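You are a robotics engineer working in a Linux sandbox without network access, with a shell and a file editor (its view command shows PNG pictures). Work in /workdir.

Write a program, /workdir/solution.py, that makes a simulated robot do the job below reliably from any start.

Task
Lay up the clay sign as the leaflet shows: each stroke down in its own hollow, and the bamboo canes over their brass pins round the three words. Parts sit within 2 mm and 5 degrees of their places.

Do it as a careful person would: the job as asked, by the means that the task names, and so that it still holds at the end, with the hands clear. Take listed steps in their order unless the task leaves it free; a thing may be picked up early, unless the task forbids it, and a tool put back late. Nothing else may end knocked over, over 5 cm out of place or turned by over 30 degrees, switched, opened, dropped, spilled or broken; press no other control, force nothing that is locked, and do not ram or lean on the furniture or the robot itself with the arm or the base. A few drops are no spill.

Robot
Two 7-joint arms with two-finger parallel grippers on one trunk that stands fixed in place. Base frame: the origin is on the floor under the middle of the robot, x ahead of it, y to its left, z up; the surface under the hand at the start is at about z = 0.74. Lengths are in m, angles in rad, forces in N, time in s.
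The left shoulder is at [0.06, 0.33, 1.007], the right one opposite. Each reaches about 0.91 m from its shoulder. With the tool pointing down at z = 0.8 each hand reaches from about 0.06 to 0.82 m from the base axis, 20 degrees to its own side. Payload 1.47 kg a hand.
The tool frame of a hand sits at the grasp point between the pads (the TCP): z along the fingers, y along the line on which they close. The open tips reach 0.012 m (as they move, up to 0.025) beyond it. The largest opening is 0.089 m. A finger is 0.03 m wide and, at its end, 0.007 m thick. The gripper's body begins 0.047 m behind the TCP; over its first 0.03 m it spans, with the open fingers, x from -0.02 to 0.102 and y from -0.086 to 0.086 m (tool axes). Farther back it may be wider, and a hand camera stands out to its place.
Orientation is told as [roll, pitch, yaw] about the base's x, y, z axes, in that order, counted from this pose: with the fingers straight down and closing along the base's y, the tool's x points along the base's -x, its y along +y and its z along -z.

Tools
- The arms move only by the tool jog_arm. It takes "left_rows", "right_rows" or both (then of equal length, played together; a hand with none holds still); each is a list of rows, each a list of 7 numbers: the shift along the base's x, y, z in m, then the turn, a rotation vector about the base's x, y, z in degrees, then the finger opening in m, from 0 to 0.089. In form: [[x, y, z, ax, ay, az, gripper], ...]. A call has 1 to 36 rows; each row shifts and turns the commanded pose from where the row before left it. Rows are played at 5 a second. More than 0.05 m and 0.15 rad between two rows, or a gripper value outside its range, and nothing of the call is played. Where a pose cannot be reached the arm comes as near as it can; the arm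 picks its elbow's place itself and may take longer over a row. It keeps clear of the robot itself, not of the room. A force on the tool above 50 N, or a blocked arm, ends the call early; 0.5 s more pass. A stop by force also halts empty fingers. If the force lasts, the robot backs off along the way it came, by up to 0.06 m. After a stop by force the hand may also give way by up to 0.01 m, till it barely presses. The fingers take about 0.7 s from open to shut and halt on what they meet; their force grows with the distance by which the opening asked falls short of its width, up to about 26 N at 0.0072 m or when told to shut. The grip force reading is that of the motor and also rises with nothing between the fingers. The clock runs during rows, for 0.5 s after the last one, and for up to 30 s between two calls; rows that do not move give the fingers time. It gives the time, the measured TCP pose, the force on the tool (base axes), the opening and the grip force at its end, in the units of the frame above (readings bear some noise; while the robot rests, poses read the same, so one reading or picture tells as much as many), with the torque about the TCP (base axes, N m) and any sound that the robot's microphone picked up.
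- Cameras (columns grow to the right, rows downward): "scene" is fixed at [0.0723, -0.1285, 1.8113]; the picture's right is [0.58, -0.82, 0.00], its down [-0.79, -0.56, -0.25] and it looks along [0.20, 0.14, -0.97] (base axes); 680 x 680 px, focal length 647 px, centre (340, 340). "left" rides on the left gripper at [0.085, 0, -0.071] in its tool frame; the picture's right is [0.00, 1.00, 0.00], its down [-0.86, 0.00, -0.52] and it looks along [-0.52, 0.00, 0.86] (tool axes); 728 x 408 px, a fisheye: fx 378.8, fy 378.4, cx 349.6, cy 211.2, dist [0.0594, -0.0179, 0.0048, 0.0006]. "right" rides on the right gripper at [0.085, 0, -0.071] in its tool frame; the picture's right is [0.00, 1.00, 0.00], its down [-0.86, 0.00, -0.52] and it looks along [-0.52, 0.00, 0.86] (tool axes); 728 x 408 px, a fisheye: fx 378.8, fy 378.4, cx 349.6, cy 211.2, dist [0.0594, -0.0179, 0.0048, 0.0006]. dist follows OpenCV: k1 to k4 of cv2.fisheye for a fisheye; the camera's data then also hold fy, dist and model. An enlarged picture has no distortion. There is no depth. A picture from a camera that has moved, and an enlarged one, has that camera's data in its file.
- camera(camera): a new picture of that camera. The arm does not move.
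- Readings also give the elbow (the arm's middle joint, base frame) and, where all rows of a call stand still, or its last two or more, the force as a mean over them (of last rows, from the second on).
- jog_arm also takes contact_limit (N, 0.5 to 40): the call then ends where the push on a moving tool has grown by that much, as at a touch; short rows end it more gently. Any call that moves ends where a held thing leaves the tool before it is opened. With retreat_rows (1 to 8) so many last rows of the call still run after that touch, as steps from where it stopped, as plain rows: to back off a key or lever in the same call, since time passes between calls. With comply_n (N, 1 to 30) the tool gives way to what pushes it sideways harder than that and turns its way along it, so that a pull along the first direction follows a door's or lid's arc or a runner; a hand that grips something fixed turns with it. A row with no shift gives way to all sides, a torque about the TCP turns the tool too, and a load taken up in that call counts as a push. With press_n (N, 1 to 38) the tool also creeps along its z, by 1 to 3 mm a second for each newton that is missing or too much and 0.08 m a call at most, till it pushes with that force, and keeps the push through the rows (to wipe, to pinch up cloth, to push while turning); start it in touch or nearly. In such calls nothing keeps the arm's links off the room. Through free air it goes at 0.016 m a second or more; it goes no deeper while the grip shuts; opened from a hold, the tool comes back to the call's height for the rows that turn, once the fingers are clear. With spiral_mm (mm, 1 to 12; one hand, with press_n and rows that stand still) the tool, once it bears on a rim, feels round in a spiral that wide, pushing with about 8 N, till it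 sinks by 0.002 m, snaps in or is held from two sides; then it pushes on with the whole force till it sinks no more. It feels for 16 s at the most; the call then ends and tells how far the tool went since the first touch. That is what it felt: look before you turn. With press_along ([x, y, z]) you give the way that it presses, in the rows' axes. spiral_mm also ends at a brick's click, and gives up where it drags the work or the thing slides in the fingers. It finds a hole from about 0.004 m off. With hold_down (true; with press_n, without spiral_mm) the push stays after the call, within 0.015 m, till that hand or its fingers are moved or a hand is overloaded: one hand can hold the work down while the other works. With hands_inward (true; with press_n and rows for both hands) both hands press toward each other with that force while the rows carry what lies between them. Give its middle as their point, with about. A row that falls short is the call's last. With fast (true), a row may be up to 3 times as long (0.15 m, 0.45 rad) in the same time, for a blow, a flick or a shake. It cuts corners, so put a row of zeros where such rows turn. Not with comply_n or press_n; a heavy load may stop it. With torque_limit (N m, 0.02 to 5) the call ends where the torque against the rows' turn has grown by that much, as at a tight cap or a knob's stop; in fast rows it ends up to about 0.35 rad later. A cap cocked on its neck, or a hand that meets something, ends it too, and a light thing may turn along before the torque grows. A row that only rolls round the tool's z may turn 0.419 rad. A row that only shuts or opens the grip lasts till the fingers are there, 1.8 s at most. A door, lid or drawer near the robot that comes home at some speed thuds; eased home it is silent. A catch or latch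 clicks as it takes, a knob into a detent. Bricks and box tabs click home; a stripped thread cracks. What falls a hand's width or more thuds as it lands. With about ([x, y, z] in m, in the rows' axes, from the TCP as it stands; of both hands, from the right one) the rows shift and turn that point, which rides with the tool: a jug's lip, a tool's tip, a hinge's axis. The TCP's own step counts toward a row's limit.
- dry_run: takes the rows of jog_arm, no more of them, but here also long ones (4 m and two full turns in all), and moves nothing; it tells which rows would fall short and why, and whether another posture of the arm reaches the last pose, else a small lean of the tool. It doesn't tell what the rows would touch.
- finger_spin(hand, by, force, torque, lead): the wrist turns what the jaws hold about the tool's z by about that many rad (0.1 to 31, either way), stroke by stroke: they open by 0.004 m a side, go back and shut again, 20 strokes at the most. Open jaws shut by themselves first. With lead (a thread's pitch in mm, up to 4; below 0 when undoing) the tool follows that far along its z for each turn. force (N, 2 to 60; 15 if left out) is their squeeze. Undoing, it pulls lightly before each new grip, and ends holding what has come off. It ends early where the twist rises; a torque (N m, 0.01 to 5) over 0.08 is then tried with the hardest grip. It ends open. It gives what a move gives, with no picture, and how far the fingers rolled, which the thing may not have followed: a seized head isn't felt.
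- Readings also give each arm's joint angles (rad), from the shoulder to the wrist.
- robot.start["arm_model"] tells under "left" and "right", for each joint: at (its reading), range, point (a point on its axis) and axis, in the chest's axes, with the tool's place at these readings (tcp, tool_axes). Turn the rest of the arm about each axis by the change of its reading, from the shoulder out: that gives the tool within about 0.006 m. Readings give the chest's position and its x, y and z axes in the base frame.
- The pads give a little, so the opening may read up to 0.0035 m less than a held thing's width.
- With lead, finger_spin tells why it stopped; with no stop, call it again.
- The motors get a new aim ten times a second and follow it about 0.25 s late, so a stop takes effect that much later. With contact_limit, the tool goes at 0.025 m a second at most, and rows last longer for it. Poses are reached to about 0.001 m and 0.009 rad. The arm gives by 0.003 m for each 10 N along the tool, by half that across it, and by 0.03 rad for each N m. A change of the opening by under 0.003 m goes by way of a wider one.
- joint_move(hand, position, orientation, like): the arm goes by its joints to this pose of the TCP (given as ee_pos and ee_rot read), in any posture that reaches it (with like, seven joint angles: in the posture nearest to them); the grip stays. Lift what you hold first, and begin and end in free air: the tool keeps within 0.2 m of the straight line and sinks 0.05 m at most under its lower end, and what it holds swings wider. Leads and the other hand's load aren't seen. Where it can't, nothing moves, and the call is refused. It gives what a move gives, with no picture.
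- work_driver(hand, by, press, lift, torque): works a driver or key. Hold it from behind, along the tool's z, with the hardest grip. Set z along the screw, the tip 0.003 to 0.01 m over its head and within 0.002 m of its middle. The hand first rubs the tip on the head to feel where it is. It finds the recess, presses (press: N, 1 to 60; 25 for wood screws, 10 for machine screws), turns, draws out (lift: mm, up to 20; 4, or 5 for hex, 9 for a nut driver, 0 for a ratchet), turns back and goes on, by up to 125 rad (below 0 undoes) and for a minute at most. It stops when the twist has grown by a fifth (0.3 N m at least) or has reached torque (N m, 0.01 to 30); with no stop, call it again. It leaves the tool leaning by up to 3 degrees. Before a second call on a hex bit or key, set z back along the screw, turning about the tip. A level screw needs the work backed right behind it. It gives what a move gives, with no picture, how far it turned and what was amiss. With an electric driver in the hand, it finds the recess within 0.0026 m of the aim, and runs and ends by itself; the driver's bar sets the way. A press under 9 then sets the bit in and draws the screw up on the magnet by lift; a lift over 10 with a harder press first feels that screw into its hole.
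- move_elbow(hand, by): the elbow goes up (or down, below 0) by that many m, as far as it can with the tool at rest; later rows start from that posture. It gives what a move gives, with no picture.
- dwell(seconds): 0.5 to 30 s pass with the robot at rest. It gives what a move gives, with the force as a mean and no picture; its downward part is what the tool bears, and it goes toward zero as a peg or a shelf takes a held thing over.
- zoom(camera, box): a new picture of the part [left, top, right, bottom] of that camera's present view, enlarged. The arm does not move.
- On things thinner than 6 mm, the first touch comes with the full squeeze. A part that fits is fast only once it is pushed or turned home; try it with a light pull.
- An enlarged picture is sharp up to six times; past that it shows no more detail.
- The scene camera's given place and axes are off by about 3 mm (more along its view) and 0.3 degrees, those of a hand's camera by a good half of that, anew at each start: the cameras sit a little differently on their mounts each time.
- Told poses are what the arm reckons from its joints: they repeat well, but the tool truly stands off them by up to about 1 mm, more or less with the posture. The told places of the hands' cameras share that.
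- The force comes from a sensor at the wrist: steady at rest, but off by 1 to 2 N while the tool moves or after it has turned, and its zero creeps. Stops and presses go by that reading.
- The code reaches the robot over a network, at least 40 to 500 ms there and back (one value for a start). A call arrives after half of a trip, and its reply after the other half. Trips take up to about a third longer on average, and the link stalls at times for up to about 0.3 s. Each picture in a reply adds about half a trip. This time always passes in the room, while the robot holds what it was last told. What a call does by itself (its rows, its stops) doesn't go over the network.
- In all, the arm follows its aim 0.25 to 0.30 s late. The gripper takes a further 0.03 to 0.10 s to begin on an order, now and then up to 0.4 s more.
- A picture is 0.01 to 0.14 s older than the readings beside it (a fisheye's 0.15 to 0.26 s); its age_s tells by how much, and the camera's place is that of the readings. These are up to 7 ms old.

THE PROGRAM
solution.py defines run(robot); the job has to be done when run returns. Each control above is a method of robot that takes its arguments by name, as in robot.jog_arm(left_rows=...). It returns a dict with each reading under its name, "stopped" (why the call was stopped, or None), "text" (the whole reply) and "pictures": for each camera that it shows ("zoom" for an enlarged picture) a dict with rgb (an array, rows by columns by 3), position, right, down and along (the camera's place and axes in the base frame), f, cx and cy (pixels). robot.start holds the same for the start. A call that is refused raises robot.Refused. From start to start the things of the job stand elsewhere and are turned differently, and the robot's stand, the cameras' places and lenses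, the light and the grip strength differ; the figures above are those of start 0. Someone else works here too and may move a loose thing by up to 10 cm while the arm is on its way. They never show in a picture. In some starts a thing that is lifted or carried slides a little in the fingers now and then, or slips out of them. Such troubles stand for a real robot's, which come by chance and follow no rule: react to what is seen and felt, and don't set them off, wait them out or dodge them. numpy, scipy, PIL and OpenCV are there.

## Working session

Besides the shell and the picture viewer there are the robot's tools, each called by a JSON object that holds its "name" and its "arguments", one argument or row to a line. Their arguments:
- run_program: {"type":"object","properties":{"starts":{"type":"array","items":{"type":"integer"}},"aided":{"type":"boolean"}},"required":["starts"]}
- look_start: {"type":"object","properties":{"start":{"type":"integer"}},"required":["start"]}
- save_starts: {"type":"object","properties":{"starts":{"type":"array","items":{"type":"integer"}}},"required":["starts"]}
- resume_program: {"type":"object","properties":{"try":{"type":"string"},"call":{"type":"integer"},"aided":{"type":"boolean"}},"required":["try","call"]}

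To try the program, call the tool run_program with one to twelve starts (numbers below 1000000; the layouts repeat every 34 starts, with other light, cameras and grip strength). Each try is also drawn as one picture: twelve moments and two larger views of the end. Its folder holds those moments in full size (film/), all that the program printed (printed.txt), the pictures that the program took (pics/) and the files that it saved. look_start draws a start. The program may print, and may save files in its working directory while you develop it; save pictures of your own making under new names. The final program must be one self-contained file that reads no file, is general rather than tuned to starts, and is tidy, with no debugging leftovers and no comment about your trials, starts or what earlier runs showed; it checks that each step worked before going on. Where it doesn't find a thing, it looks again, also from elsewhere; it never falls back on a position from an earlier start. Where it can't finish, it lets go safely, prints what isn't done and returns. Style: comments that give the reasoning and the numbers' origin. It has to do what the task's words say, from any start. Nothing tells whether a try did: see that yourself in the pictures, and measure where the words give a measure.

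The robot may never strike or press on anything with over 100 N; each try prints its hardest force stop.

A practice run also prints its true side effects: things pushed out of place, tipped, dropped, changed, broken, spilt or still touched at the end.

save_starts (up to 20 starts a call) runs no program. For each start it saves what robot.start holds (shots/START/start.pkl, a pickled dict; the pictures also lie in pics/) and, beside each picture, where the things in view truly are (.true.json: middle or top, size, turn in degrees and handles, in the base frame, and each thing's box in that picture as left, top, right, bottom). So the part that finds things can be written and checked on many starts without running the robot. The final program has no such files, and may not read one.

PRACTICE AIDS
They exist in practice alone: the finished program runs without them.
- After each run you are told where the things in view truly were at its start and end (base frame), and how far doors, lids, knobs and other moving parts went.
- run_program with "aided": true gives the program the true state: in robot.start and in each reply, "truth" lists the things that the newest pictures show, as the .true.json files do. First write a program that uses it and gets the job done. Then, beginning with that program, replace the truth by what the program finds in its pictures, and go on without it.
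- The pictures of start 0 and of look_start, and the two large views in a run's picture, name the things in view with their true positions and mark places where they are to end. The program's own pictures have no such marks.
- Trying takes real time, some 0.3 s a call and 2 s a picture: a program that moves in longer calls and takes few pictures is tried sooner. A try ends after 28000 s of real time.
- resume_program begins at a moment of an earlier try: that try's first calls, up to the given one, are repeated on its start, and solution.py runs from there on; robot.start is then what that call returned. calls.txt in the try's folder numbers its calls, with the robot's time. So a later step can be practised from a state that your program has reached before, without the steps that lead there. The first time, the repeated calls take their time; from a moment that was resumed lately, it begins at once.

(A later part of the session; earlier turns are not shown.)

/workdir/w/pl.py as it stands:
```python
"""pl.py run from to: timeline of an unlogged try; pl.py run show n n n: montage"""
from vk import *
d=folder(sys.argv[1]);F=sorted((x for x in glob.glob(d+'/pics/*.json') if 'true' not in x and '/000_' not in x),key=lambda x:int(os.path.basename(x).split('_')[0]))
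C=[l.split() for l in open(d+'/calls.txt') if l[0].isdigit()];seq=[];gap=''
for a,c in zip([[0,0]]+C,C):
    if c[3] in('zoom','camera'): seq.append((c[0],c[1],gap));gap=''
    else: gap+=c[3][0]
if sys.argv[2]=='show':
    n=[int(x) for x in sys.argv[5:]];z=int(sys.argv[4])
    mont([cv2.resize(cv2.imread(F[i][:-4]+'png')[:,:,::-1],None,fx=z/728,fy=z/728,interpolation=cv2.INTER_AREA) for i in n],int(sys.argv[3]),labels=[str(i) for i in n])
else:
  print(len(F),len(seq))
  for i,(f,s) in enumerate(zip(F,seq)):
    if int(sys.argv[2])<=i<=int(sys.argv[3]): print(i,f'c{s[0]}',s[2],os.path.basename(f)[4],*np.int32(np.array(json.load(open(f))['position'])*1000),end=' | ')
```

```bash
cd /workdir/w; export OMP_NUM_THREADS=1 OPENBLAS_NUM_THREADS=1; python pl.py 030.719085 92 112; python pl.py 030.719085 show 2 640 113 114 133 135
```

```text
372 372
92 c311 j z 276 15 887 | 93 c313 j z 356 -13 888 | 94 c319 jjjjj z 592 172 885 | 95 c326 jjjjjj z 560 252 899 | 96 c330 jmj z 278 -186 888 | 97 c332 j z 359 -212 888 | 98 c338 jjjjj z 564 46 887 | 99 c345 jjjjjj z 533 -33 898 | 100 c349 jmj z 215 -264 889 | 101 c351 j z 294 -294 888 | 102 c357 jjjjj z 558 -78 887 | 103 c364 jjjjjj z 528 -160 900 | 104 c366 j z 234 152 890 | 105 c368 j z 314 182 888 | 106 c374 jjjjj z 538 177 899 | 107 c381 jjjjjj z 457 147 899 | 108 c383 j z 186 179 890 | 109 c385 j z 266 209 889 | 110 c397 jjjjjmjjjmj l 411 281 1190 | 111 c399 j l 450 109 1191 | 112 c400  z 450 109 1191 | 
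```

View /workdir/w/m.png

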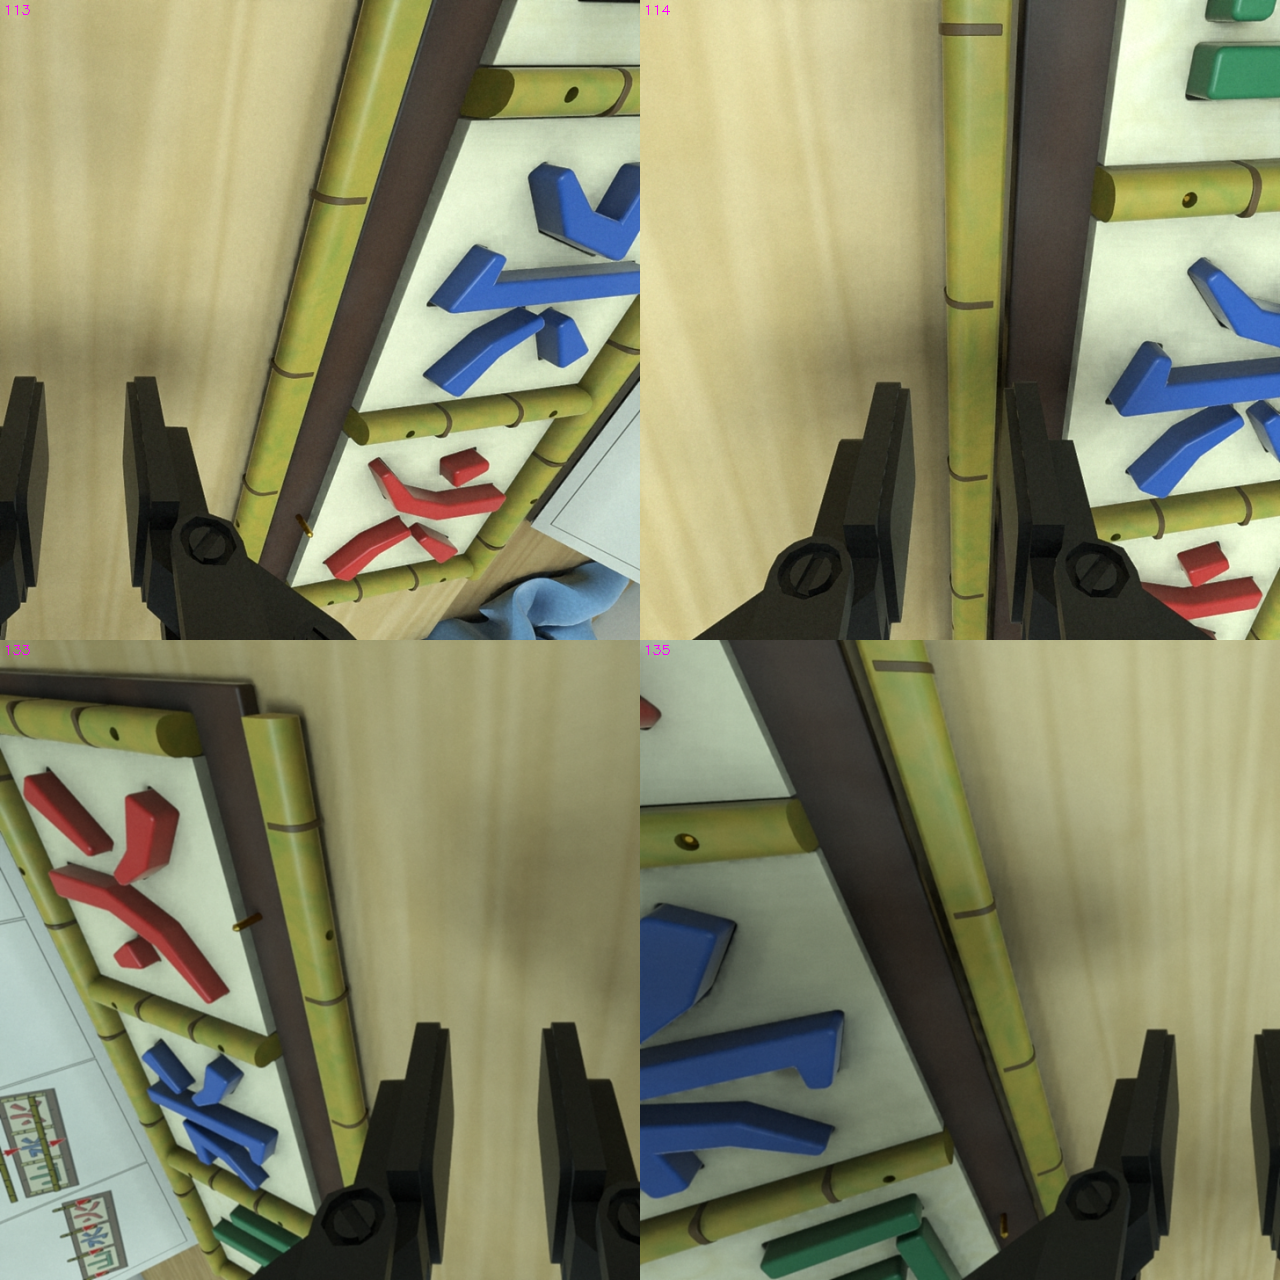

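```bash
cd /workdir/w; export OMP_NUM_THREADS=1 OPENBLAS_NUM_THREADS=1; cat ../runs/030_start812840/printed.txt; grep -v -E "s (jog_arm|zoom|camera|move_elbow|joint_move|dry_run)$" ../runs/030_start812840/calls.txt | head; python pl.py 030.812840 30 140
```

```text
hooked blue stroke: stopped in row 12 (left hand): the held thing left the tool; the commanded pose is now the measured one; looking again
long cane: it slipped out of the fingers; looking again
The sign is laid up.
117 117
30 c54 jjjjj z 495 157 887 | 31 c61 jjjjjj z 414 187 901 | 32 c63 j z 581 581 895 | 33 c65 j z 567 499 896 | 34 c71 jjjjj z 619 235 887 | 35 c78 jjjjjj z 589 156 900 | 36 c80 j z 639 304 890 | 37 c82 j z 631 389 889 | 38 c88 jjjjj z 603 200 887 | 39 c95 jjjjjj z 573 121 902 | 40 c99 jmj z 331 643 880 | 41 c101 j z 298 568 878 | 42 c107 jjjjj z 609 111 887 | 43 c114 jjjjjj z 551 46 901 | 44 c118 jmj z 199 -209 890 | 45 c120 j z 261 -267 889 | 46 c129 jjjjjjjj l 499 192 1191 | 47 c130  z 499 192 1190 | 48 c137 jmjjmj z 377 -78 894 | 49 c139 j z 457 -53 891 | 50 c143 jmj z 380 -105 893 | 51 c145 j z 461 -80 893 | 52 c153 jjjjjmj z 600 108 889 | 53 c160 jjjjjj z 569 27 904 | 54 c163 jj z 662 463 892 | 55 c165 j z 602 524 890 | 56 c171 jjjjj z 557 145 887 | 57 c178 jjjjjj z 474 169 901 | 58 c180 j z 592 -146 888 | 59 c182 j z 562 -67 885 | 60 c190 jjjjjmj z 615 21 888 | 61 c194 jjj z 615 22 887 | 62 c201 jjjjjj z 539 -17 901 | 63 c204 jj z 681 -164 893 | 64 c206 j z 660 -247 893 | 65 c212 jjjjj z 637 -16 890 | 66 c219 jjjjjj z 606 -95 902 | 67 c221 j z 331 -390 888 | 68 c223 j z 417 -404 888 | 69 c231 jjjjjmj z 553 28 887 | 70 c238 jjjjjj z 469 51 901 | 71 c241 jj z 309 578 891 | 72 c243 j z 227 551 891 | 73 c251 jjjjjmj z 605 -108 885 | 74 c258 jjjjjj z 528 -143 902 | 75 c261 jj z 330 -410 890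 | 76 c263 j z 372 -334 890 | 77 c271 jjjjjmj z 498 99 885 | 78 c278 jjjjjj z 436 39 901 | 79 c281 jj l 625 109 1030 | 80 c282  z 625 109 1030 | 81 c284 j z 703 480 884 | 82 c286 j z 724 398 881 | 83 c292 jjjjj z 610 297 888 | 84 c299 jjjjjj z 579 218 900 | 85 c301 j z 331 21 890 | 86 c303 j z 411 -8 888 | 87 c309 jjjjj z 643 172 887 | 88 c313 jjj z 642 172 887 | 89 c320 jjjjjj z 612 93 901 | 90 c322 j z 327 -152 892 | 91 c324 j z 406 -184 892 | 92 c330 jjjjj z 609 45 889 | 93 c337 jjjjjj z 580 127 899 | 94 c340 jj z 368 -215 891 | 95 c342 j z 440 -170 888 | 96 c348 jjjjj z 608 -78 888 | 97 c355 jjjjjj z 578 -159 900 | 98 c357 j z 283 152 890 | 99 c359 j z 363 181 890 | 100 c361 j z 283 185 890 | 101 c363 j z 363 214 891 | 102 c371 jjjjjjj l 364 284 1190 | 103 c372  z 364 284 1190 | 104 c373  z 364 284 1190 | 105 c375 j l 499 111 1190 | 106 c376  z 499 111 1190 | 107 c379 jj z 281 152 891 | 108 c381 j z 362 183 891 | 109 c387 jjjjj z 589 175 901 | 110 c394 jjjjjj z 507 146 901 | 111 c396 j z 238 179 891 | 112 c398 j z 318 209 890 | 113 c404 jjjjj z 460 211 902 | 114 c411 jjjjjj z 383 182 900 | 115 c414 jj l 626 108 1030 | 116 c415  z 625 109 1030 | 
```

```bash
cd /workdir/w; cat src/e_arm.py
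```

```text
# ---------------------------------------------------------------------------
# The arms
# ---------------------------------------------------------------------------

DOWNWARD = pose(axes=np.diag([-1, 1, -1]))
# From the arm model: the links from joint to joint, the kink in the forearm,
# and how far joint 6 is behind and beside the TCP.
UPPER_ARM, FOREARM, FOREARM_KINK = 0.298, 0.351, 0.222
WRIST_BEHIND, WRIST_BESIDE = 0.247, 0.076
FOLDED, STRETCHED = 0.15, 0.641  # from the shoulder to joint 6: 0.134 and 0.649 less margins
FINGER_HALF, FINGER_THICK = 15.7 * MM, 7.25 * MM
PAD_INSET = 1.1 * MM  # from a finger's edges to its rubber
WIDEST = 0.089
STRIDE = 0.04  # a row through free air
STILL = np.zeros(6)  # a row that doesn't move


class Hitch(Exception):
    """A step did not go as planned; the job lets go, looks again and tries anew."""


def tip_reach(opening):
    """How far the fingertips stand beyond the TCP; they swing forward as they close."""
    return np.interp(opening / MM, (25, 40, 60, 75, 89), (24.7, 23.7, 20.5, 16.8, 12)) * MM


def hand_boxes(opening):
    """Boxes (low and high corner, tool frame) round a hand, measured by the other's camera."""
    gap, tip, half, thick = np.array([opening / 2, tip_reach(opening), FINGER_HALF,
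                                      FINGER_THICK]) / MM
    finger = np.array([((-half, gap, -15), (half, gap + thick, tip)),
                       ((-7, gap, -15), (7, gap + 13.5, tip - 9)),  # its back
                       ((-14, gap + 8, -30), (14, gap + 35, -15)),  # its links
                       ((-14, 0, -47), (14, gap + 50, -30))])
    body = [((-25, -52, -140), (25, 52, -47)),
            ((-57, -45, -260), (45, 45, -80)),   # plug and wrist
            ((25, -15, -100), (110, 15, -65))]   # camera
    return np.vstack([finger, np.sort(finger * (1, -1, 1), axis=1), body]) * MM


@lru_cache
def hand_points(opening):
    """Points along the edges of those boxes."""
    lattice = np.indices((9, 9, 9)).reshape(3, -1).T / 8
    lattice = lattice[(lattice % 1 == 0).sum(1) >= 2]
    return np.vstack([low + lattice * (high - low) for low, high in hand_boxes(opening)])


def hand_clearance(tool, opening, points):
    """The distance from a hand to the nearest of some points; below zero if one is inside."""
    low, high = hand_boxes(opening).swapaxes(0, 1)
    local = carry(inverse(tool), points)[:, None]
    beyond = np.maximum(low - local, local - high)
    return (length(np.maximum(beyond, 0)) + np.minimum(beyond.max(2), 0)).min(initial=1.0)


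class Arm:
    """One arm with its gripper and camera. `readings` is shared with the other arm."""

    def __init__(self, robot, side, readings):
        self.robot, self.side, self.readings = robot, side, readings
        self.outward = 1 if side == "left" else -1
        self.shoulder = readings["chest position"] + np.dot(
            readings["arm_model"][side]["point"][0], readings["chest axes"])
        self.columns = self.shoulder[:2] * [(1, 1), (1, -1)]  # its own, and the other arm's
        self.opening = min(self.width, WIDEST)
        self.load, self.load_width = None, 0  # the part in the fingers, posed in the tool frame
        self.wood = np.ones(3)
        self.read_tool()
        picture = readings["pictures"][side]
        self.lens = View(picture, inverse(self.tool) @ told_pose(picture))  # in the tool frame

    def read_tool(self):
        axes = Rotation.from_euler("xyz", self.readings[self.side + "_ee_rot"]).as_matrix()
        self.tool = pose(self.readings[self.side + "_ee_pos"], axes) @ DOWNWARD

    @property
    def width(self):
        return self.readings[self.side + "_gripper_width"]

    def forearm(self, tool):
        """With the elbow on top, the directions up the forearm and square to it, outward."""
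        x, y, z = carry(tool, -WRIST_BEHIND * Z) - self.shoulder
        outward, out = unit(np.array([x, y, 0])), np.hypot(x, y) - WRIST_BESIDE
        span = np.hypot(out, z)
        cosine = (span ** 2 + FOREARM ** 2 - UPPER_ARM ** 2) / (2 * span * FOREARM)
        rise = np.arccos(min(cosine, 1)) + FOREARM_KINK - np.arctan2(z, out)
        return np.sin(rise) * Z - np.cos(rise) * outward, np.cos(rise) * Z + np.sin(rise) * outward

    def spin(self, tool):
        """The tool's roll from where its camera faces the forearm and joint 7 is at its ends."""
        x, y, _ = self.forearm(tool)[0] @ tool[:3, :3]
        return np.arctan2(-y, x) % (2 * np.pi)

    def unspun(self, tool):
        return tool @ turn(-self.spin(tool) * Z)

    def reaches(self, tool):
        """Within reach, off the arms' columns and out of the parked other arm's way.

        The wrist stays bent outward; if it went straight, joints 5 and 7 would whirl.
        """
        wrist = carry(self.unspun(tool), (WRIST_BESIDE, 0, -WRIST_BEHIND))
        outermost = carry(tool, [(0, 0, 0), (0.09, 0, -0.08), -WRIST_BEHIND * Z])[:, :2]
        least = [(0.15, 0.15, 0), (0.13, 0.13, 0.2)]  # for fingers, camera and wrist
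        along, outward = np.dot(self.forearm(tool), -tool[:3, 2])
        return (FOLDED < length(wrist - self.shoulder) < STRETCHED
                and (length(outermost - self.columns[:, None]) > least).all()
                and self.outward * tool[1, 3] > -0.22
                and along < np.cos(20 * DEG) and outward > 0
                and abs(self.spin(tool) - np.pi) < 165 * DEG)

    def strain(self, tool):
        """A cost for being near the wrist's limits."""
        return (max(abs(self.spin(tool) - np.pi) - 135 * DEG, 0)
                + max(0.45 + self.forearm(tool)[1] @ tool[:3, 2], 0))

    def effort(self, start, end):
        """That, and a cost for the way there."""
        return (self.strain(end) + 0.3 * length(end[:3, 3] - start[:3, 3])
                + 0.1 * abs(self.spin(end) - self.spin(start)))

    def way(self, stops, step):
        """Poses along straight lines through some stops, rolling as joint 7 allows."""
        way = [stops[0]]
        for start, end in zip(stops, stops[1:]):
            shift = end[:3, 3] - start[:3, 3]
            swing = turn_between(self.unspun(start), self.unspun(end))
            roll = self.spin(end) - self.spin(start)
            count = int(max(length(shift) / step, length(swing + roll * start[:3, 2]) / 0.14)) + 1
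            way += [pose(share * shift) @ turn(share * swing, start[:3, 3]) @ start
                    @ turn(share * roll * Z) for share in np.arange(1, count + 1) / count]
        return way

    def rows(self, targets, step):
        way = self.way([self.tool, *targets], step)
        return [np.r_[(end - start)[:3, 3], turn_between(start, end) / DEG]
                for start, end in zip(way, way[1:])]

    def call(self, control, **arguments):
        try:
            self.readings.update(getattr(self.robot, control)(**arguments))
        except self.robot.Refused as refusal:
            raise Hitch(f"{control} was refused ({refusal})") from refusal
        self.read_tool()
        return self.readings

    def play(self, rows, **options):
        """Plays the rows; returns why they were stopped, if they were."""
        rows = [np.r_[row, self.opening].tolist() for row in rows]
        for first in range(0, len(rows), 36):
            batch = {self.side + "_rows": rows[first:first + 36]}
            if self.call("jog_arm", **batch, **options)["stopped"]:
                if "as much as was asked" not in self.readings["stopped"]: log("STOPPED", self.side, self.readings["stopped"][:150])  # DEV
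                return self.readings["stopped"]
        return None

    def move(self, *targets, step=STRIDE, rest=2):
        """Through free air. The arm lags and creeps, so it rests for some rows at the end."""
        stopped = self.play(self.rows(targets, step) + [STILL] * rest)
        log_posture(self)  # DEV
        if stopped or length(self.tool[:3, 3] - targets[-1][:3, 3]) > 6 * MM:
            log(show(self.tool), show(targets[-1]), np.array(self.readings[self.side + "_joint angles"]))  # DEV
            raise Hitch(stopped or f"the {self.side} arm fell short")

    def feel(self, *targets, step, force=4):
        """Goes on till something is touched. Returns how far short of the end that was."""
        self.play(self.rows(targets, step), contact_limit=force)
        return (targets[-1][:3, 3] - self.tool[:3, 3]) @ targets[-1][:3, 2]

    @property
    def twist(self):
        """Rows let the elbow drift aside; from 1.5 rad on, joint 1 runs out of range."""
        return abs(self.readings[self.side + "_joint angles"][2])

    def lift_elbow(self):
        if 0.5 < self.twist < np.pi / 2:
            was = self.twist  # DEV
            with suppress(Hitch):
                self.call("move_elbow", hand=self.side, by=0.3)
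                self.play([STILL] * 2)  # a stretched arm drags the tool along; rows bring it back
            if self.twist > 0.5: log(f"elbow {self.side} {was:.1f} -> {self.twist:.1f}")  # DEV

    def straighten(self):
        """Brings the elbow back on top from any twist. The hand strays by some 50 mm on the way."""
        x, y, _ = carry(self.tool, -WRIST_BEHIND * Z) - self.shoulder
        heading, roll = self.outward * np.array([-np.arctan2(y, x), np.pi - self.spin(self.tool)])
        with suppress(Hitch):
            self.call("joint_move", hand=self.side, position=self.readings[self.side + "_ee_pos"],
                      orientation=self.readings[self.side + "_ee_rot"],
                      like=[float(heading), 0, 0, 2, 0, 1, float(roll)])
        log("straightened", self.side, np.array(self.readings[self.side + "_joint angles"]))  # DEV

    def grip(self, opening):
        self.opening = min(opening, WIDEST)
        self.play([STILL] * 2)

    def view(self, picture):
        return View(picture, self.tool @ self.lens.pose, self.wood).behind(self.screens())

    def screens(self):
        return [Screen(self.tool, Convex(corners(low - 0.5 * MM, high + 0.5 * MM)))
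                for low, high in hand_boxes(self.width)[:-2]]

    def past_load(self, view):
        """The view without what the held part hides."""
        shells = self.load.shape.shells if self.load else []
        return view.behind(Screen(self.tool @ self.load.pose, shell) for shell in shells)

    def picture(self):
        picture = self.call("camera", camera=self.side)["pictures"][self.side]
        return self.past_load(self.view(picture))

    def zoom(self, points, margin):
        """An enlarged picture of the points and of `margin` round them."""
        local = carry(inverse(self.tool), points)
        pixels = np.clip(self.lens.project(local), 0, self.lens.size)
        border = margin * self.lens.focal[0] / length(local - self.lens.eye).min()
        half = np.maximum(np.ptp(pixels, axis=0) / 2 + border, 60)  # sixfold at the most
        middle = (pixels.min(0) + pixels.max(0)) / 2
        box = np.clip([middle - half, middle + half], 0, self.lens.size).ravel().tolist()
        return self.view(self.call("zoom", camera=self.side, box=box)["pictures"]["zoom"])

    def calibrate(self):
        """Finds how the camera sits on its mount from the edges of the hand's own fingers.

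        At 40 mm opening their outline lies 15 mm before the tool's axis and ends 22 mm out.
        Dark things behind them mislead, so the hand rolls on and the brightest of
        each pixel is kept, till two rounds agree.
        """
        self.grip(40 * MM)
        side = self.width / 2 + FINGER_THICK
        edges = [((15 * MM, way * side, z * MM), way * Y, Z)
                 for way in (-1, 1) for z in range(5, 20)]
        edges += [((15 * MM, way * (side - y * MM), 22 * MM), Z, Y)
                  for way in (-1, 1) for y in np.linspace(1.5, 5, 8)]
        edges = [np.array(column) for column in zip(*edges)]
        roll = turn(np.copysign(25 * DEG, np.pi - self.spin(self.tool)) * Z)
        brightest, last_place = 0, np.inf
        for _ in range(6):
            self.move(self.tool @ roll)
            view = self.zoom(carry(self.tool, edges[0]), 8 * MM)
            view.rgb = brightest = np.maximum(view.rgb, brightest)
            view.screens = []
            fit = Fit([(partial(edge_gaps, edges, "black", 0), SHARP)], self.tool, [view], 4 * MM,
                      spread=(2 * MM, 0))
            mount = inverse(fit.pose) @ view.pose
            log("mount", self.side, show(inverse(self.tool) @ fit.pose), f"{fit.agreement:.2f}")  # DEV
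            if fit.agreement > 0.8 and length(mount[:3, 3] - last_place) < 0.5 * MM:
                self.lens.pose = mount
                return
            last_place = mount[:3, 3]
        print(f"The {self.side} camera keeps its told place: its fingers can't be made out.")
```

```bash
cd /workdir; cat > solution.py <<'E'
def run(robot):
    print(robot.start["stopped"], robot.start["left_ft_force"], robot.start["right_ft_force"], robot.start["left_ee_pos"], robot.start["right_ee_pos"])
    raise SystemError("diagnostic only")
E
sed -n 121,130p runs/030_start812840/calls.txt; sed -n 190,196p runs/030_start812840/calls.txt; sed -n 309,315p runs/030_start812840/calls.txt; head -3 runs/030_start812840/calls.txt
```

```text
121 187.9 s jog_arm
122 190.5 s jog_arm
123 191.8 s jog_arm
124 193.5 s jog_arm
125 196.6 s jog_arm
126 197.9 s jog_arm
127 199.4 s jog_arm
128 203.6 s jog_arm
129 203.9 s camera
130 204.6 s zoom
190 309.3 s zoom
191 311.1 s jog_arm
192 313.8 s jog_arm
193 315.4 s jog_arm
194 315.7 s zoom
195 317.5 s jog_arm
196 320.2 s jog_arm
309 521.5 s zoom
310 523.4 s jog_arm
311 526.2 s jog_arm
312 528.0 s jog_arm
313 528.1 s zoom
314 530.2 s jog_arm
315 533.7 s jog_arm
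1 0.1 s camera
2 1.8 s jog_arm
3 3.8 s jog_arm
```

{"name": "resume_program", "arguments": {
  "try": "030_start812840",
  "call": 192
}}

```text
start 812840: the program crashed; ended at 314 s after 0 calls; force stops 1, the hardest at 50 N; side effects: stroke blue short is still touched; picture: runs/031_start812840/film.png
truly, at the start (base frame, m): three-square sign middle [0.525, 0.11, 0.756], turned -90.0 degrees; long straight green stroke middle [0.497, 0.518, 0.751], turned 58.0 degrees; angled green stroke middle [0.394, 0.372, 0.753], turned 75.0 degrees; short straight green stroke middle [0.55, 0.348, 0.753], turned -64.0 degrees; hooked blue stroke middle [0.316, -0.151, 0.753], turned 158.0 degrees; angled blue stroke middle [0.388, 0.521, 0.749], turned 111.0 degrees; short blue stroke middle [0.493, -0.129, 0.753], turned -7.0 degrees; curved blue stroke middle [0.575, 0.453, 0.753], turned -79.0 degrees; drop red stroke middle [0.314, -0.259, 0.753], turned 107.0 degrees; short red stroke middle [0.286, 0.478, 0.753], turned 85.0 degrees; long curved red stroke middle [0.58, -0.169, 0.753], turned -125.0 degrees; curved red stroke middle [0.399, -0.32, 0.747], turned 139.0 degrees; short bamboo cane middle [0.627, 0.408, 0.753], turned -5.0 degrees; short bamboo cane middle [0.41, 0.11, 0.753], turned -90.0 degrees; short bamboo cane middle [0.409, -0.101, 0.753], turned -91.0 degrees; short bamboo cane middle [0.456, -0.253, 0.753], turned 101.0 degrees
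truly, at the end (base frame, m): three-square sign middle [0.525, 0.111, 0.756], turned -90.0 degrees; long straight green stroke middle [0.535, 0.237, 0.76], turned 90.0 degrees; angled green stroke middle [0.514, 0.243, 0.76], turned -90.0 degrees; short straight green stroke middle [0.513, 0.201, 0.76], turned -90.0 degrees; hooked blue stroke middle [0.525, 0.116, 0.76], turned -90.0 degrees; angled blue stroke middle [0.524, 0.136, 0.76], turned -90.0 degrees; short blue stroke middle [0.548, 0.084, 0.765], turned -89.0 degrees; curved blue stroke middle [0.511, 0.082, 0.76], turned -90.0 degrees; drop red stroke middle [0.316, -0.256, 0.754], turned 107.0 degrees; short red stroke middle [0.286, 0.478, 0.753], turned 85.0 degrees; long curved red stroke middle [0.582, -0.165, 0.754], turned -123.0 degrees; curved red stroke middle [0.399, -0.32, 0.747], turned 139.0 degrees; short bamboo cane middle [0.627, 0.409, 0.753], turned -6.0 degrees; short bamboo cane middle [0.41, 0.11, 0.753], turned -90.0 degrees; short bamboo cane middle [0.409, -0.099, 0.754], turned -91.0 degrees; short bamboo cane middle [0.457, -0.25, 0.754], turned 101.0 degrees
stopped in row 9 (left hand): the force on the tool changed by as much as was asked; the commanded pose now lies on the row's line, as far along as the tool got [-0.3, -0.1, 0.2] [0.6, 0.0, 0.3] [0.5524, 0.0785, 0.7884] [0.3199, -0.4308, 0.9882]
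Traceback (most recent call last):
  File "solution.py", line 3, in run
    raise SystemError("diagnostic only")
SystemError: diagnostic only
```

{"name": "resume_program", "arguments": {
  "try": "030_start812840",
  "call": 191
}}

```text
start 812840: the program crashed; ended at 311 s after 0 calls; force stops 1, the hardest at 50 N; side effects: stroke blue short is still touched; picture: runs/032_start812840/film.png
truly, at the start (base frame, m): three-square sign middle [0.525, 0.11, 0.756], turned -90.0 degrees; long straight green stroke middle [0.497, 0.518, 0.751], turned 58.0 degrees; angled green stroke middle [0.394, 0.372, 0.753], turned 75.0 degrees; short straight green stroke middle [0.55, 0.348, 0.753], turned -64.0 degrees; hooked blue stroke middle [0.316, -0.151, 0.753], turned 158.0 degrees; angled blue stroke middle [0.388, 0.521, 0.749], turned 111.0 degrees; short blue stroke middle [0.493, -0.129, 0.753], turned -7.0 degrees; curved blue stroke middle [0.575, 0.453, 0.753], turned -79.0 degrees; drop red stroke middle [0.314, -0.259, 0.753], turned 107.0 degrees; short red stroke middle [0.286, 0.478, 0.753], turned 85.0 degrees; long curved red stroke middle [0.58, -0.169, 0.753], turned -125.0 degrees; curved red stroke middle [0.399, -0.32, 0.747], turned 139.0 degrees; short bamboo cane middle [0.627, 0.408, 0.753], turned -5.0 degrees; short bamboo cane middle [0.41, 0.11, 0.753], turned -90.0 degrees; short bamboo cane middle [0.409, -0.101, 0.753], turned -91.0 degrees; short bamboo cane middle [0.456, -0.253, 0.753], turned 101.0 degrees
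truly, at the end (base frame, m): three-square sign middle [0.525, 0.111, 0.756], turned -90.0 degrees; long straight green stroke middle [0.535, 0.237, 0.76], turned 90.0 degrees; angled green stroke middle [0.514, 0.243, 0.76], turned -90.0 degrees; short straight green stroke middle [0.513, 0.201, 0.76], turned -90.0 degrees; hooked blue stroke middle [0.524, 0.116, 0.76], turned -90.0 degrees; angled blue stroke middle [0.524, 0.137, 0.76], turned -90.0 degrees; short blue stroke middle [0.548, 0.084, 0.773], turned -89.0 degrees; curved blue stroke middle [0.511, 0.082, 0.76], turned -90.0 degrees; drop red stroke middle [0.315, -0.256, 0.753], turned 107.0 degrees; short red stroke middle [0.286, 0.478, 0.753], turned 85.0 degrees; long curved red stroke middle [0.582, -0.166, 0.753], turned -123.0 degrees; curved red stroke middle [0.399, -0.32, 0.747], turned 139.0 degrees; short bamboo cane middle [0.627, 0.409, 0.753], turned -6.0 degrees; short bamboo cane middle [0.41, 0.11, 0.753], turned -90.0 degrees; short bamboo cane middle [0.409, -0.099, 0.753], turned -91.0 degrees; short bamboo cane middle [0.457, -0.25, 0.753], turned 101.0 degrees
None [0.0, 0.2, -0.1] [0.3, -0.3, 0.2] [0.5517, 0.0787, 0.7965] [0.32, -0.4308, 0.9882]
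Traceback (most recent call last):
  File "solution.py", line 3, in run
    raise SystemError("diagnostic only")
SystemError: diagnostic only
```

{"name": "resume_program", "arguments": {
  "try": "030_start812840",
  "call": 124
}}

```text
start 812840: the program crashed; ended at 194 s after 0 calls; force stops 1, the hardest at 50 N; side effects: stroke blue hooked is still touched; picture: runs/033_start812840/film.png
truly, at the start (base frame, m): three-square sign middle [0.525, 0.11, 0.756], turned -90.0 degrees; long straight green stroke middle [0.497, 0.518, 0.751], turned 58.0 degrees; angled green stroke middle [0.394, 0.372, 0.753], turned 75.0 degrees; short straight green stroke middle [0.55, 0.348, 0.753], turned -64.0 degrees; hooked blue stroke middle [0.316, -0.151, 0.753], turned 158.0 degrees; angled blue stroke middle [0.388, 0.521, 0.749], turned 111.0 degrees; short blue stroke middle [0.493, -0.129, 0.753], turned -7.0 degrees; curved blue stroke middle [0.575, 0.453, 0.753], turned -79.0 degrees; drop red stroke middle [0.314, -0.259, 0.753], turned 107.0 degrees; short red stroke middle [0.286, 0.478, 0.753], turned 85.0 degrees; long curved red stroke middle [0.58, -0.169, 0.753], turned -125.0 degrees; curved red stroke middle [0.399, -0.32, 0.747], turned 139.0 degrees; short bamboo cane middle [0.627, 0.408, 0.753], turned -5.0 degrees; short bamboo cane middle [0.41, 0.11, 0.753], turned -90.0 degrees; short bamboo cane middle [0.409, -0.101, 0.753], turned -91.0 degrees; short bamboo cane middle [0.456, -0.253, 0.753], turned 101.0 degrees
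truly, at the end (base frame, m): three-square sign middle [0.525, 0.11, 0.756], turned -90.0 degrees; long straight green stroke middle [0.535, 0.236, 0.76], turned 90.0 degrees; angled green stroke middle [0.513, 0.243, 0.76], turned -90.0 degrees; short straight green stroke middle [0.512, 0.2, 0.76], turned -90.0 degrees; hooked blue stroke middle [0.317, -0.15, 0.803], turned 159.0 degrees; angled blue stroke middle [0.523, 0.135, 0.76], turned -90.0 degrees; short blue stroke middle [0.493, -0.128, 0.754], turned -7.0 degrees; curved blue stroke middle [0.575, 0.453, 0.753], turned -79.0 degrees; drop red stroke middle [0.314, -0.258, 0.754], turned 107.0 degrees; short red stroke middle [0.286, 0.478, 0.753], turned 85.0 degrees; long curved red stroke middle [0.581, -0.168, 0.754], turned -124.0 degrees; curved red stroke middle [0.399, -0.32, 0.747], turned 139.0 degrees; short bamboo cane middle [0.627, 0.409, 0.753], turned -6.0 degrees; short bamboo cane middle [0.41, 0.11, 0.754], turned -90.0 degrees; short bamboo cane middle [0.409, -0.1, 0.754], turned -91.0 degrees; short bamboo cane middle [0.456, -0.252, 0.754], turned 101.0 degrees
None [0.0, -0.2, -0.3] [-1.1, 0.5, -2.4] [0.297, -0.1857, 0.8272] [0.3195, -0.4297, 0.9874]
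Traceback (most recent call last):
  File "solution.py", line 3, in run
    raise SystemError("diagnostic only")
SystemError: diagnostic only
```

{"name": "resume_program", "arguments": {
  "try": "030_start812840",
  "call": 101
}}

```text
start 812840: the program crashed; ended at 148 s after 0 calls; force stops 1, the hardest at 50 N; side effects: none; picture: runs/034_start812840/film.png
truly, at the start (base frame, m): three-square sign middle [0.525, 0.11, 0.756], turned -90.0 degrees; long straight green stroke middle [0.497, 0.518, 0.751], turned 58.0 degrees; angled green stroke middle [0.394, 0.372, 0.753], turned 75.0 degrees; short straight green stroke middle [0.55, 0.348, 0.753], turned -64.0 degrees; hooked blue stroke middle [0.316, -0.151, 0.753], turned 158.0 degrees; angled blue stroke middle [0.388, 0.521, 0.749], turned 111.0 degrees; short blue stroke middle [0.493, -0.129, 0.753], turned -7.0 degrees; curved blue stroke middle [0.575, 0.453, 0.753], turned -79.0 degrees; drop red stroke middle [0.314, -0.259, 0.753], turned 107.0 degrees; short red stroke middle [0.286, 0.478, 0.753], turned 85.0 degrees; long curved red stroke middle [0.58, -0.169, 0.753], turned -125.0 degrees; curved red stroke middle [0.399, -0.32, 0.747], turned 139.0 degrees; short bamboo cane middle [0.627, 0.408, 0.753], turned -5.0 degrees; short bamboo cane middle [0.41, 0.11, 0.753], turned -90.0 degrees; short bamboo cane middle [0.409, -0.101, 0.753], turned -91.0 degrees; short bamboo cane middle [0.456, -0.253, 0.753], turned 101.0 degrees
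truly, at the end (base frame, m): three-square sign middle [0.525, 0.11, 0.756], turned -90.0 degrees; long straight green stroke middle [0.535, 0.236, 0.76], turned 90.0 degrees; angled green stroke middle [0.513, 0.243, 0.76], turned -90.0 degrees; short straight green stroke middle [0.512, 0.2, 0.76], turned -90.0 degrees; hooked blue stroke middle [0.317, -0.15, 0.754], turned 159.0 degrees; angled blue stroke middle [0.388, 0.522, 0.749], turned 109.0 degrees; short blue stroke middle [0.493, -0.128, 0.754], turned -7.0 degrees; curved blue stroke middle [0.575, 0.453, 0.753], turned -79.0 degrees; drop red stroke middle [0.315, -0.258, 0.754], turned 107.0 degrees; short red stroke middle [0.286, 0.478, 0.753], turned 85.0 degrees; long curved red stroke middle [0.581, -0.168, 0.754], turned -124.0 degrees; curved red stroke middle [0.399, -0.32, 0.747], turned 139.0 degrees; short bamboo cane middle [0.627, 0.409, 0.753], turned -6.0 degrees; short bamboo cane middle [0.41, 0.11, 0.753], turned -90.0 degrees; short bamboo cane middle [0.409, -0.1, 0.753], turned -91.0 degrees; short bamboo cane middle [0.456, -0.252, 0.754], turned 101.0 degrees
None [0.5, 0.1, 0.6] [-1.6, 0.2, -2.4] [0.3839, 0.5405, 0.8142] [0.3196, -0.4298, 0.9873]
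Traceback (most recent call last):
  File "solution.py", line 3, in run
    raise SystemError("diagnostic only")
SystemError: diagnostic only
```

```bash
cd /workdir; awk 'NR>=46 && NR<=124 {printf "%s:%s%.1f ", $1, substr($4,1,1), $2-p} {p=$2}' runs/030_start812840/calls.txt
```

```text
46:z0.2 47:j2.1 48:z0.1 49:j2.6 50:j2.6 51:j1.4 52:j1.6 53:j5.3 54:z0.2 55:j1.9 56:j3.0 57:j0.9 58:j1.3 59:j2.0 60:j1.7 61:z0.2 62:j3.2 63:z0.2 64:j2.1 65:z0.1 66:j2.5 67:j2.5 68:j1.3 69:j1.5 70:j2.7 71:z0.2 72:j2.0 73:j2.9 74:j0.9 75:j1.1 76:j2.0 77:j1.7 78:z0.2 79:j2.4 80:z0.1 81:j2.1 82:z0.2 83:j2.6 84:j2.5 85:j1.4 86:j1.5 87:j1.9 88:z0.3 89:j1.8 90:j2.8 91:j0.9 92:j1.1 93:j1.9 94:j1.7 95:z0.2 96:j6.2 97:m1.2 98:j1.1 99:z0.3 100:j2.0 101:z0.2 102:j2.9 103:j2.5 104:j1.3 105:j1.5 106:j6.2 107:z0.2 108:j2.1 109:j2.7 110:j0.9 111:j1.3 112:j2.0 113:j1.6 114:z0.3 115:j5.3 116:m1.2 117:j1.1 118:z0.2 119:j2.1 120:z0.2 121:j4.1 122:j2.6 123:j1.3 124:j1.7 
```

{"name": "resume_program", "arguments": {
  "try": "030_start812840",
  "call": 50
}}

```text
start 812840: the program crashed; ended at 65 s after 0 calls; force stops 0; side effects: none; picture: runs/035_start812840/film.png
truly, at the start (base frame, m): three-square sign middle [0.525, 0.11, 0.756], turned -90.0 degrees; long straight green stroke middle [0.497, 0.518, 0.751], turned 58.0 degrees; angled green stroke middle [0.394, 0.372, 0.753], turned 75.0 degrees; short straight green stroke middle [0.55, 0.348, 0.753], turned -64.0 degrees; hooked blue stroke middle [0.316, -0.151, 0.753], turned 158.0 degrees; angled blue stroke middle [0.388, 0.521, 0.749], turned 111.0 degrees; short blue stroke middle [0.493, -0.129, 0.753], turned -7.0 degrees; curved blue stroke middle [0.575, 0.453, 0.753], turned -79.0 degrees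; drop red stroke middle [0.314, -0.259, 0.753], turned 107.0 degrees; short red stroke middle [0.286, 0.478, 0.753], turned 85.0 degrees; long curved red stroke middle [0.58, -0.169, 0.753], turned -125.0 degrees; curved red stroke middle [0.399, -0.32, 0.747], turned 139.0 degrees; short bamboo cane middle [0.627, 0.408, 0.753], turned -5.0 degrees; short bamboo cane middle [0.41, 0.11, 0.753], turned -90.0 degrees; short bamboo cane middle [0.409, -0.101, 0.753], turned -91.0 degrees; short bamboo cane middle [0.456, -0.253, 0.753], turned 101.0 degrees
truly, at the end (base frame, m): three-square sign middle [0.525, 0.11, 0.756], turned -90.0 degrees; long straight green stroke middle [0.497, 0.518, 0.751], turned 58.0 degrees; angled green stroke middle [0.394, 0.372, 0.753], turned 75.0 degrees; short straight green stroke middle [0.55, 0.348, 0.753], turned -64.0 degrees; hooked blue stroke middle [0.316, -0.151, 0.753], turned 158.0 degrees; angled blue stroke middle [0.388, 0.521, 0.749], turned 111.0 degrees; short blue stroke middle [0.493, -0.129, 0.753], turned -7.0 degrees; curved blue stroke middle [0.575, 0.453, 0.753], turned -79.0 degrees; drop red stroke middle [0.314, -0.259, 0.753], turned 107.0 degrees; short red stroke middle [0.286, 0.478, 0.753], turned 85.0 degrees; long curved red stroke middle [0.58, -0.169, 0.753], turned -125.0 degrees; curved red stroke middle [0.399, -0.32, 0.747], turned 139.0 degrees; short bamboo cane middle [0.627, 0.408, 0.753], turned -5.0 degrees; short bamboo cane middle [0.41, 0.11, 0.753], turned -90.0 degrees; short bamboo cane middle [0.409, -0.101, 0.753], turned -91.0 degrees; short bamboo cane middle [0.456, -0.253, 0.753], turned 101.0 degrees
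None [0.1, 0.2, -0.2] [-1.1, 0.7, -2.4] [0.4129, 0.3662, 0.7766] [0.3194, -0.4303, 0.9876]
Traceback (most recent call last):
  File "solution.py", line 3, in run
    raise SystemError("diagnostic only")
SystemError: diagnostic only
```

{"name": "resume_program", "arguments": {
  "try": "030_start812840",
  "call": 75
}}

```text
start 812840: the program crashed; ended at 108 s after 0 calls; force stops 0; side effects: none; picture: runs/036_start812840/film.png
truly, at the start (base frame, m): three-square sign middle [0.525, 0.11, 0.756], turned -90.0 degrees; long straight green stroke middle [0.497, 0.518, 0.751], turned 58.0 degrees; angled green stroke middle [0.394, 0.372, 0.753], turned 75.0 degrees; short straight green stroke middle [0.55, 0.348, 0.753], turned -64.0 degrees; hooked blue stroke middle [0.316, -0.151, 0.753], turned 158.0 degrees; angled blue stroke middle [0.388, 0.521, 0.749], turned 111.0 degrees; short blue stroke middle [0.493, -0.129, 0.753], turned -7.0 degrees; curved blue stroke middle [0.575, 0.453, 0.753], turned -79.0 degrees; drop red stroke middle [0.314, -0.259, 0.753], turned 107.0 degrees; short red stroke middle [0.286, 0.478, 0.753], turned 85.0 degrees; long curved red stroke middle [0.58, -0.169, 0.753], turned -125.0 degrees; curved red stroke middle [0.399, -0.32, 0.747], turned 139.0 degrees; short bamboo cane middle [0.627, 0.408, 0.753], turned -5.0 degrees; short bamboo cane middle [0.41, 0.11, 0.753], turned -90.0 degrees; short bamboo cane middle [0.409, -0.101, 0.753], turned -91.0 degrees; short bamboo cane middle [0.456, -0.253, 0.753], turned 101.0 degrees
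truly, at the end (base frame, m): three-square sign middle [0.525, 0.11, 0.756], turned -90.0 degrees; long straight green stroke middle [0.496, 0.517, 0.751], turned 58.0 degrees; angled green stroke middle [0.513, 0.246, 0.763], turned -91.0 degrees; short straight green stroke middle [0.55, 0.348, 0.753], turned -64.0 degrees; hooked blue stroke middle [0.316, -0.151, 0.753], turned 158.0 degrees; angled blue stroke middle [0.388, 0.521, 0.749], turned 111.0 degrees; short blue stroke middle [0.493, -0.129, 0.753], turned -7.0 degrees; curved blue stroke middle [0.575, 0.453, 0.753], turned -79.0 degrees; drop red stroke middle [0.314, -0.259, 0.753], turned 107.0 degrees; short red stroke middle [0.286, 0.478, 0.753], turned 85.0 degrees; long curved red stroke middle [0.58, -0.169, 0.753], turned -125.0 degrees; curved red stroke middle [0.399, -0.32, 0.747], turned 139.0 degrees; short bamboo cane middle [0.627, 0.408, 0.753], turned -5.0 degrees; short bamboo cane middle [0.41, 0.11, 0.753], turned -90.0 degrees; short bamboo cane middle [0.409, -0.101, 0.753], turned -91.0 degrees; short bamboo cane middle [0.456, -0.253, 0.753], turned 101.0 degrees
None [-0.1, 0.0, 0.2] [-1.1, 0.5, -2.5] [0.5352, 0.236, 0.7923] [0.3196, -0.4302, 0.9874]
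Traceback (most recent call last):
  File "solution.py", line 3, in run
    raise SystemError("diagnostic only")
SystemError: diagnostic only
```

```bash
cd /workdir/w; export OMP_NUM_THREADS=1 OPENBLAS_NUM_THREADS=1; python pl.py 030.812840 show 2 700 30 31 34 35
```

```text
(no output)
```

View /workdir/w/m.png

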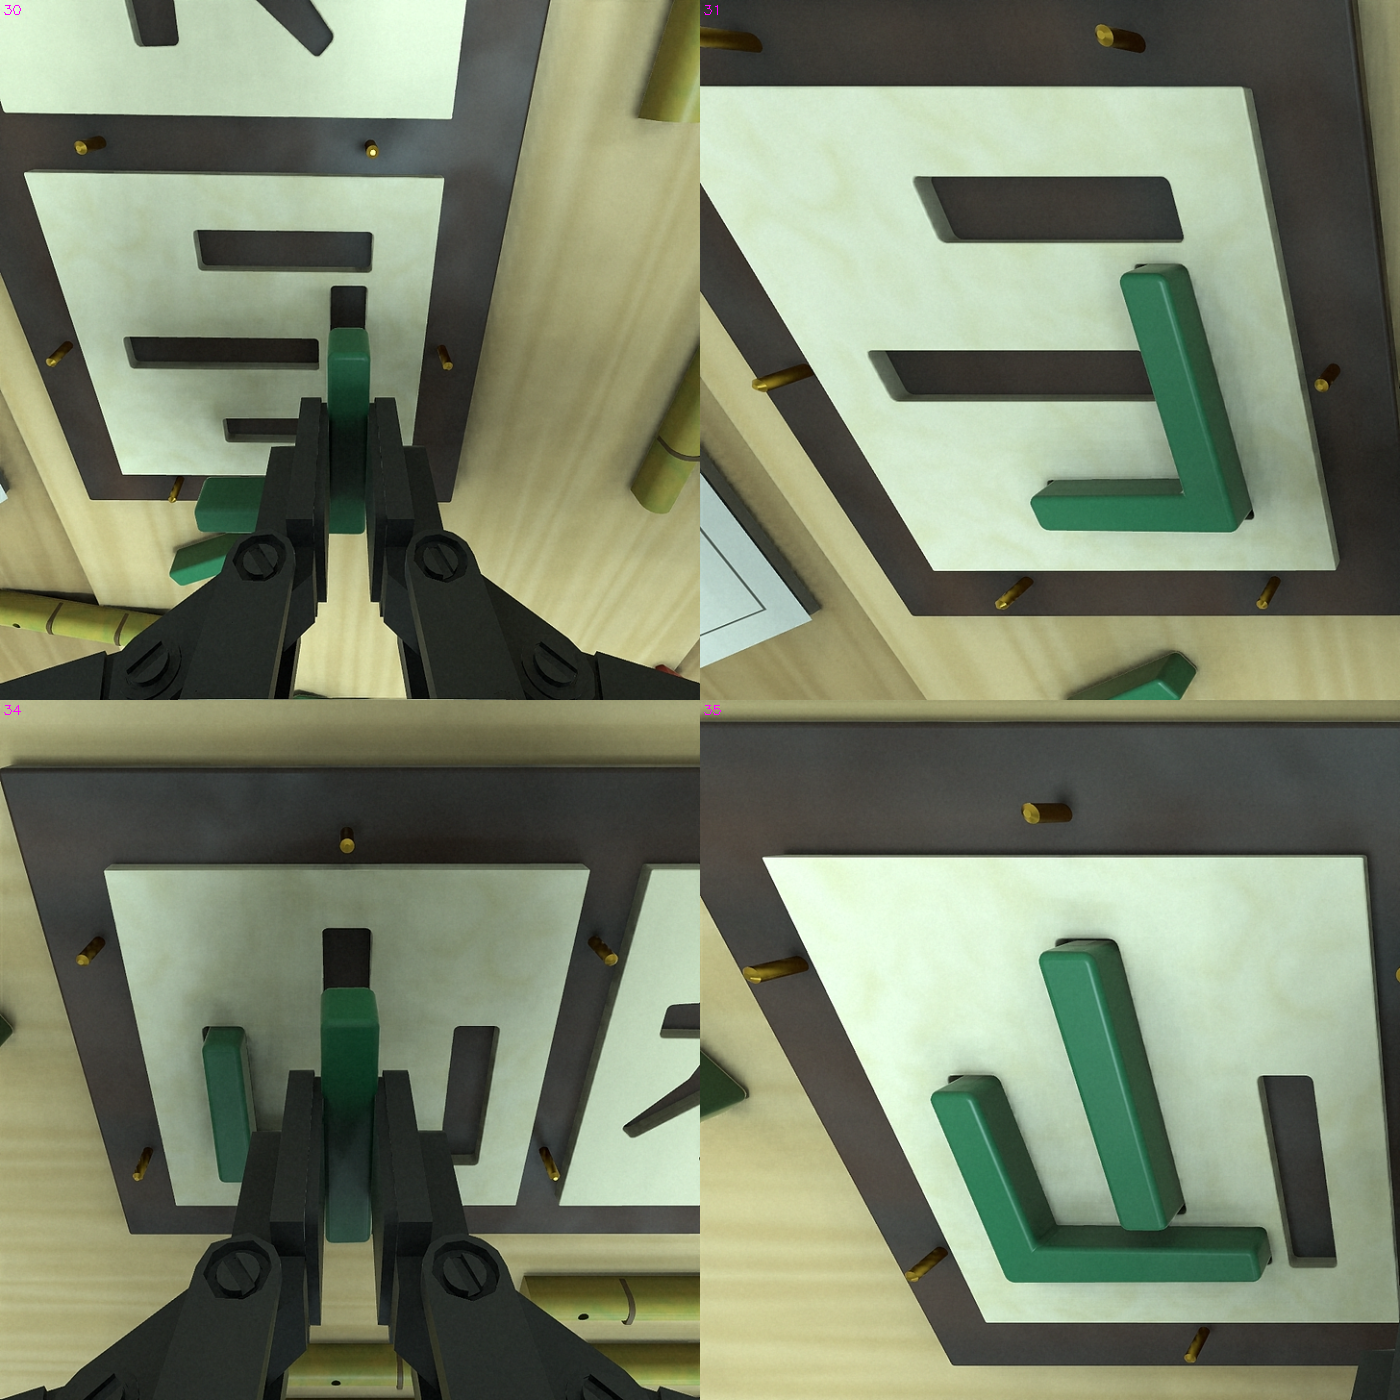

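{"name": "resume_program", "arguments": {
  "try": "030_start812840",
  "call": 90
}}

```text
start 812840: the program crashed; ended at 131 s after 0 calls; force stops 0; side effects: none; picture: runs/037_start812840/film.png
truly, at the start (base frame, m): three-square sign middle [0.525, 0.11, 0.756], turned -90.0 degrees; long straight green stroke middle [0.497, 0.518, 0.751], turned 58.0 degrees; angled green stroke middle [0.394, 0.372, 0.753], turned 75.0 degrees; short straight green stroke middle [0.55, 0.348, 0.753], turned -64.0 degrees; hooked blue stroke middle [0.316, -0.151, 0.753], turned 158.0 degrees; angled blue stroke middle [0.388, 0.521, 0.749], turned 111.0 degrees; short blue stroke middle [0.493, -0.129, 0.753], turned -7.0 degrees; curved blue stroke middle [0.575, 0.453, 0.753], turned -79.0 degrees; drop red stroke middle [0.314, -0.259, 0.753], turned 107.0 degrees; short red stroke middle [0.286, 0.478, 0.753], turned 85.0 degrees; long curved red stroke middle [0.58, -0.169, 0.753], turned -125.0 degrees; curved red stroke middle [0.399, -0.32, 0.747], turned 139.0 degrees; short bamboo cane middle [0.627, 0.408, 0.753], turned -5.0 degrees; short bamboo cane middle [0.41, 0.11, 0.753], turned -90.0 degrees; short bamboo cane middle [0.409, -0.101, 0.753], turned -91.0 degrees; short bamboo cane middle [0.456, -0.253, 0.753], turned 101.0 degrees
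truly, at the end (base frame, m): three-square sign middle [0.525, 0.11, 0.756], turned -90.0 degrees; long straight green stroke middle [0.496, 0.517, 0.751], turned 58.0 degrees; angled green stroke middle [0.513, 0.246, 0.763], turned -91.0 degrees; short straight green stroke middle [0.55, 0.348, 0.753], turned -63.0 degrees; hooked blue stroke middle [0.316, -0.151, 0.753], turned 158.0 degrees; angled blue stroke middle [0.388, 0.521, 0.749], turned 111.0 degrees; short blue stroke middle [0.493, -0.129, 0.753], turned -7.0 degrees; curved blue stroke middle [0.575, 0.453, 0.753], turned -79.0 degrees; drop red stroke middle [0.314, -0.259, 0.754], turned 107.0 degrees; short red stroke middle [0.286, 0.478, 0.753], turned 85.0 degrees; long curved red stroke middle [0.58, -0.169, 0.754], turned -125.0 degrees; curved red stroke middle [0.399, -0.32, 0.747], turned 139.0 degrees; short bamboo cane middle [0.627, 0.408, 0.753], turned -5.0 degrees; short bamboo cane middle [0.41, 0.11, 0.753], turned -90.0 degrees; short bamboo cane middle [0.409, -0.101, 0.753], turned -91.0 degrees; short bamboo cane middle [0.456, -0.253, 0.754], turned 101.0 degrees
None [0.1, 0.2, -0.1] [-1.2, 0.7, -2.3] [0.5196, 0.2003, 0.7903] [0.3194, -0.4303, 0.9876]
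Traceback (most recent call last):
  File "solution.py", line 3, in run
    raise SystemError("diagnostic only")
SystemError: diagnostic only
```

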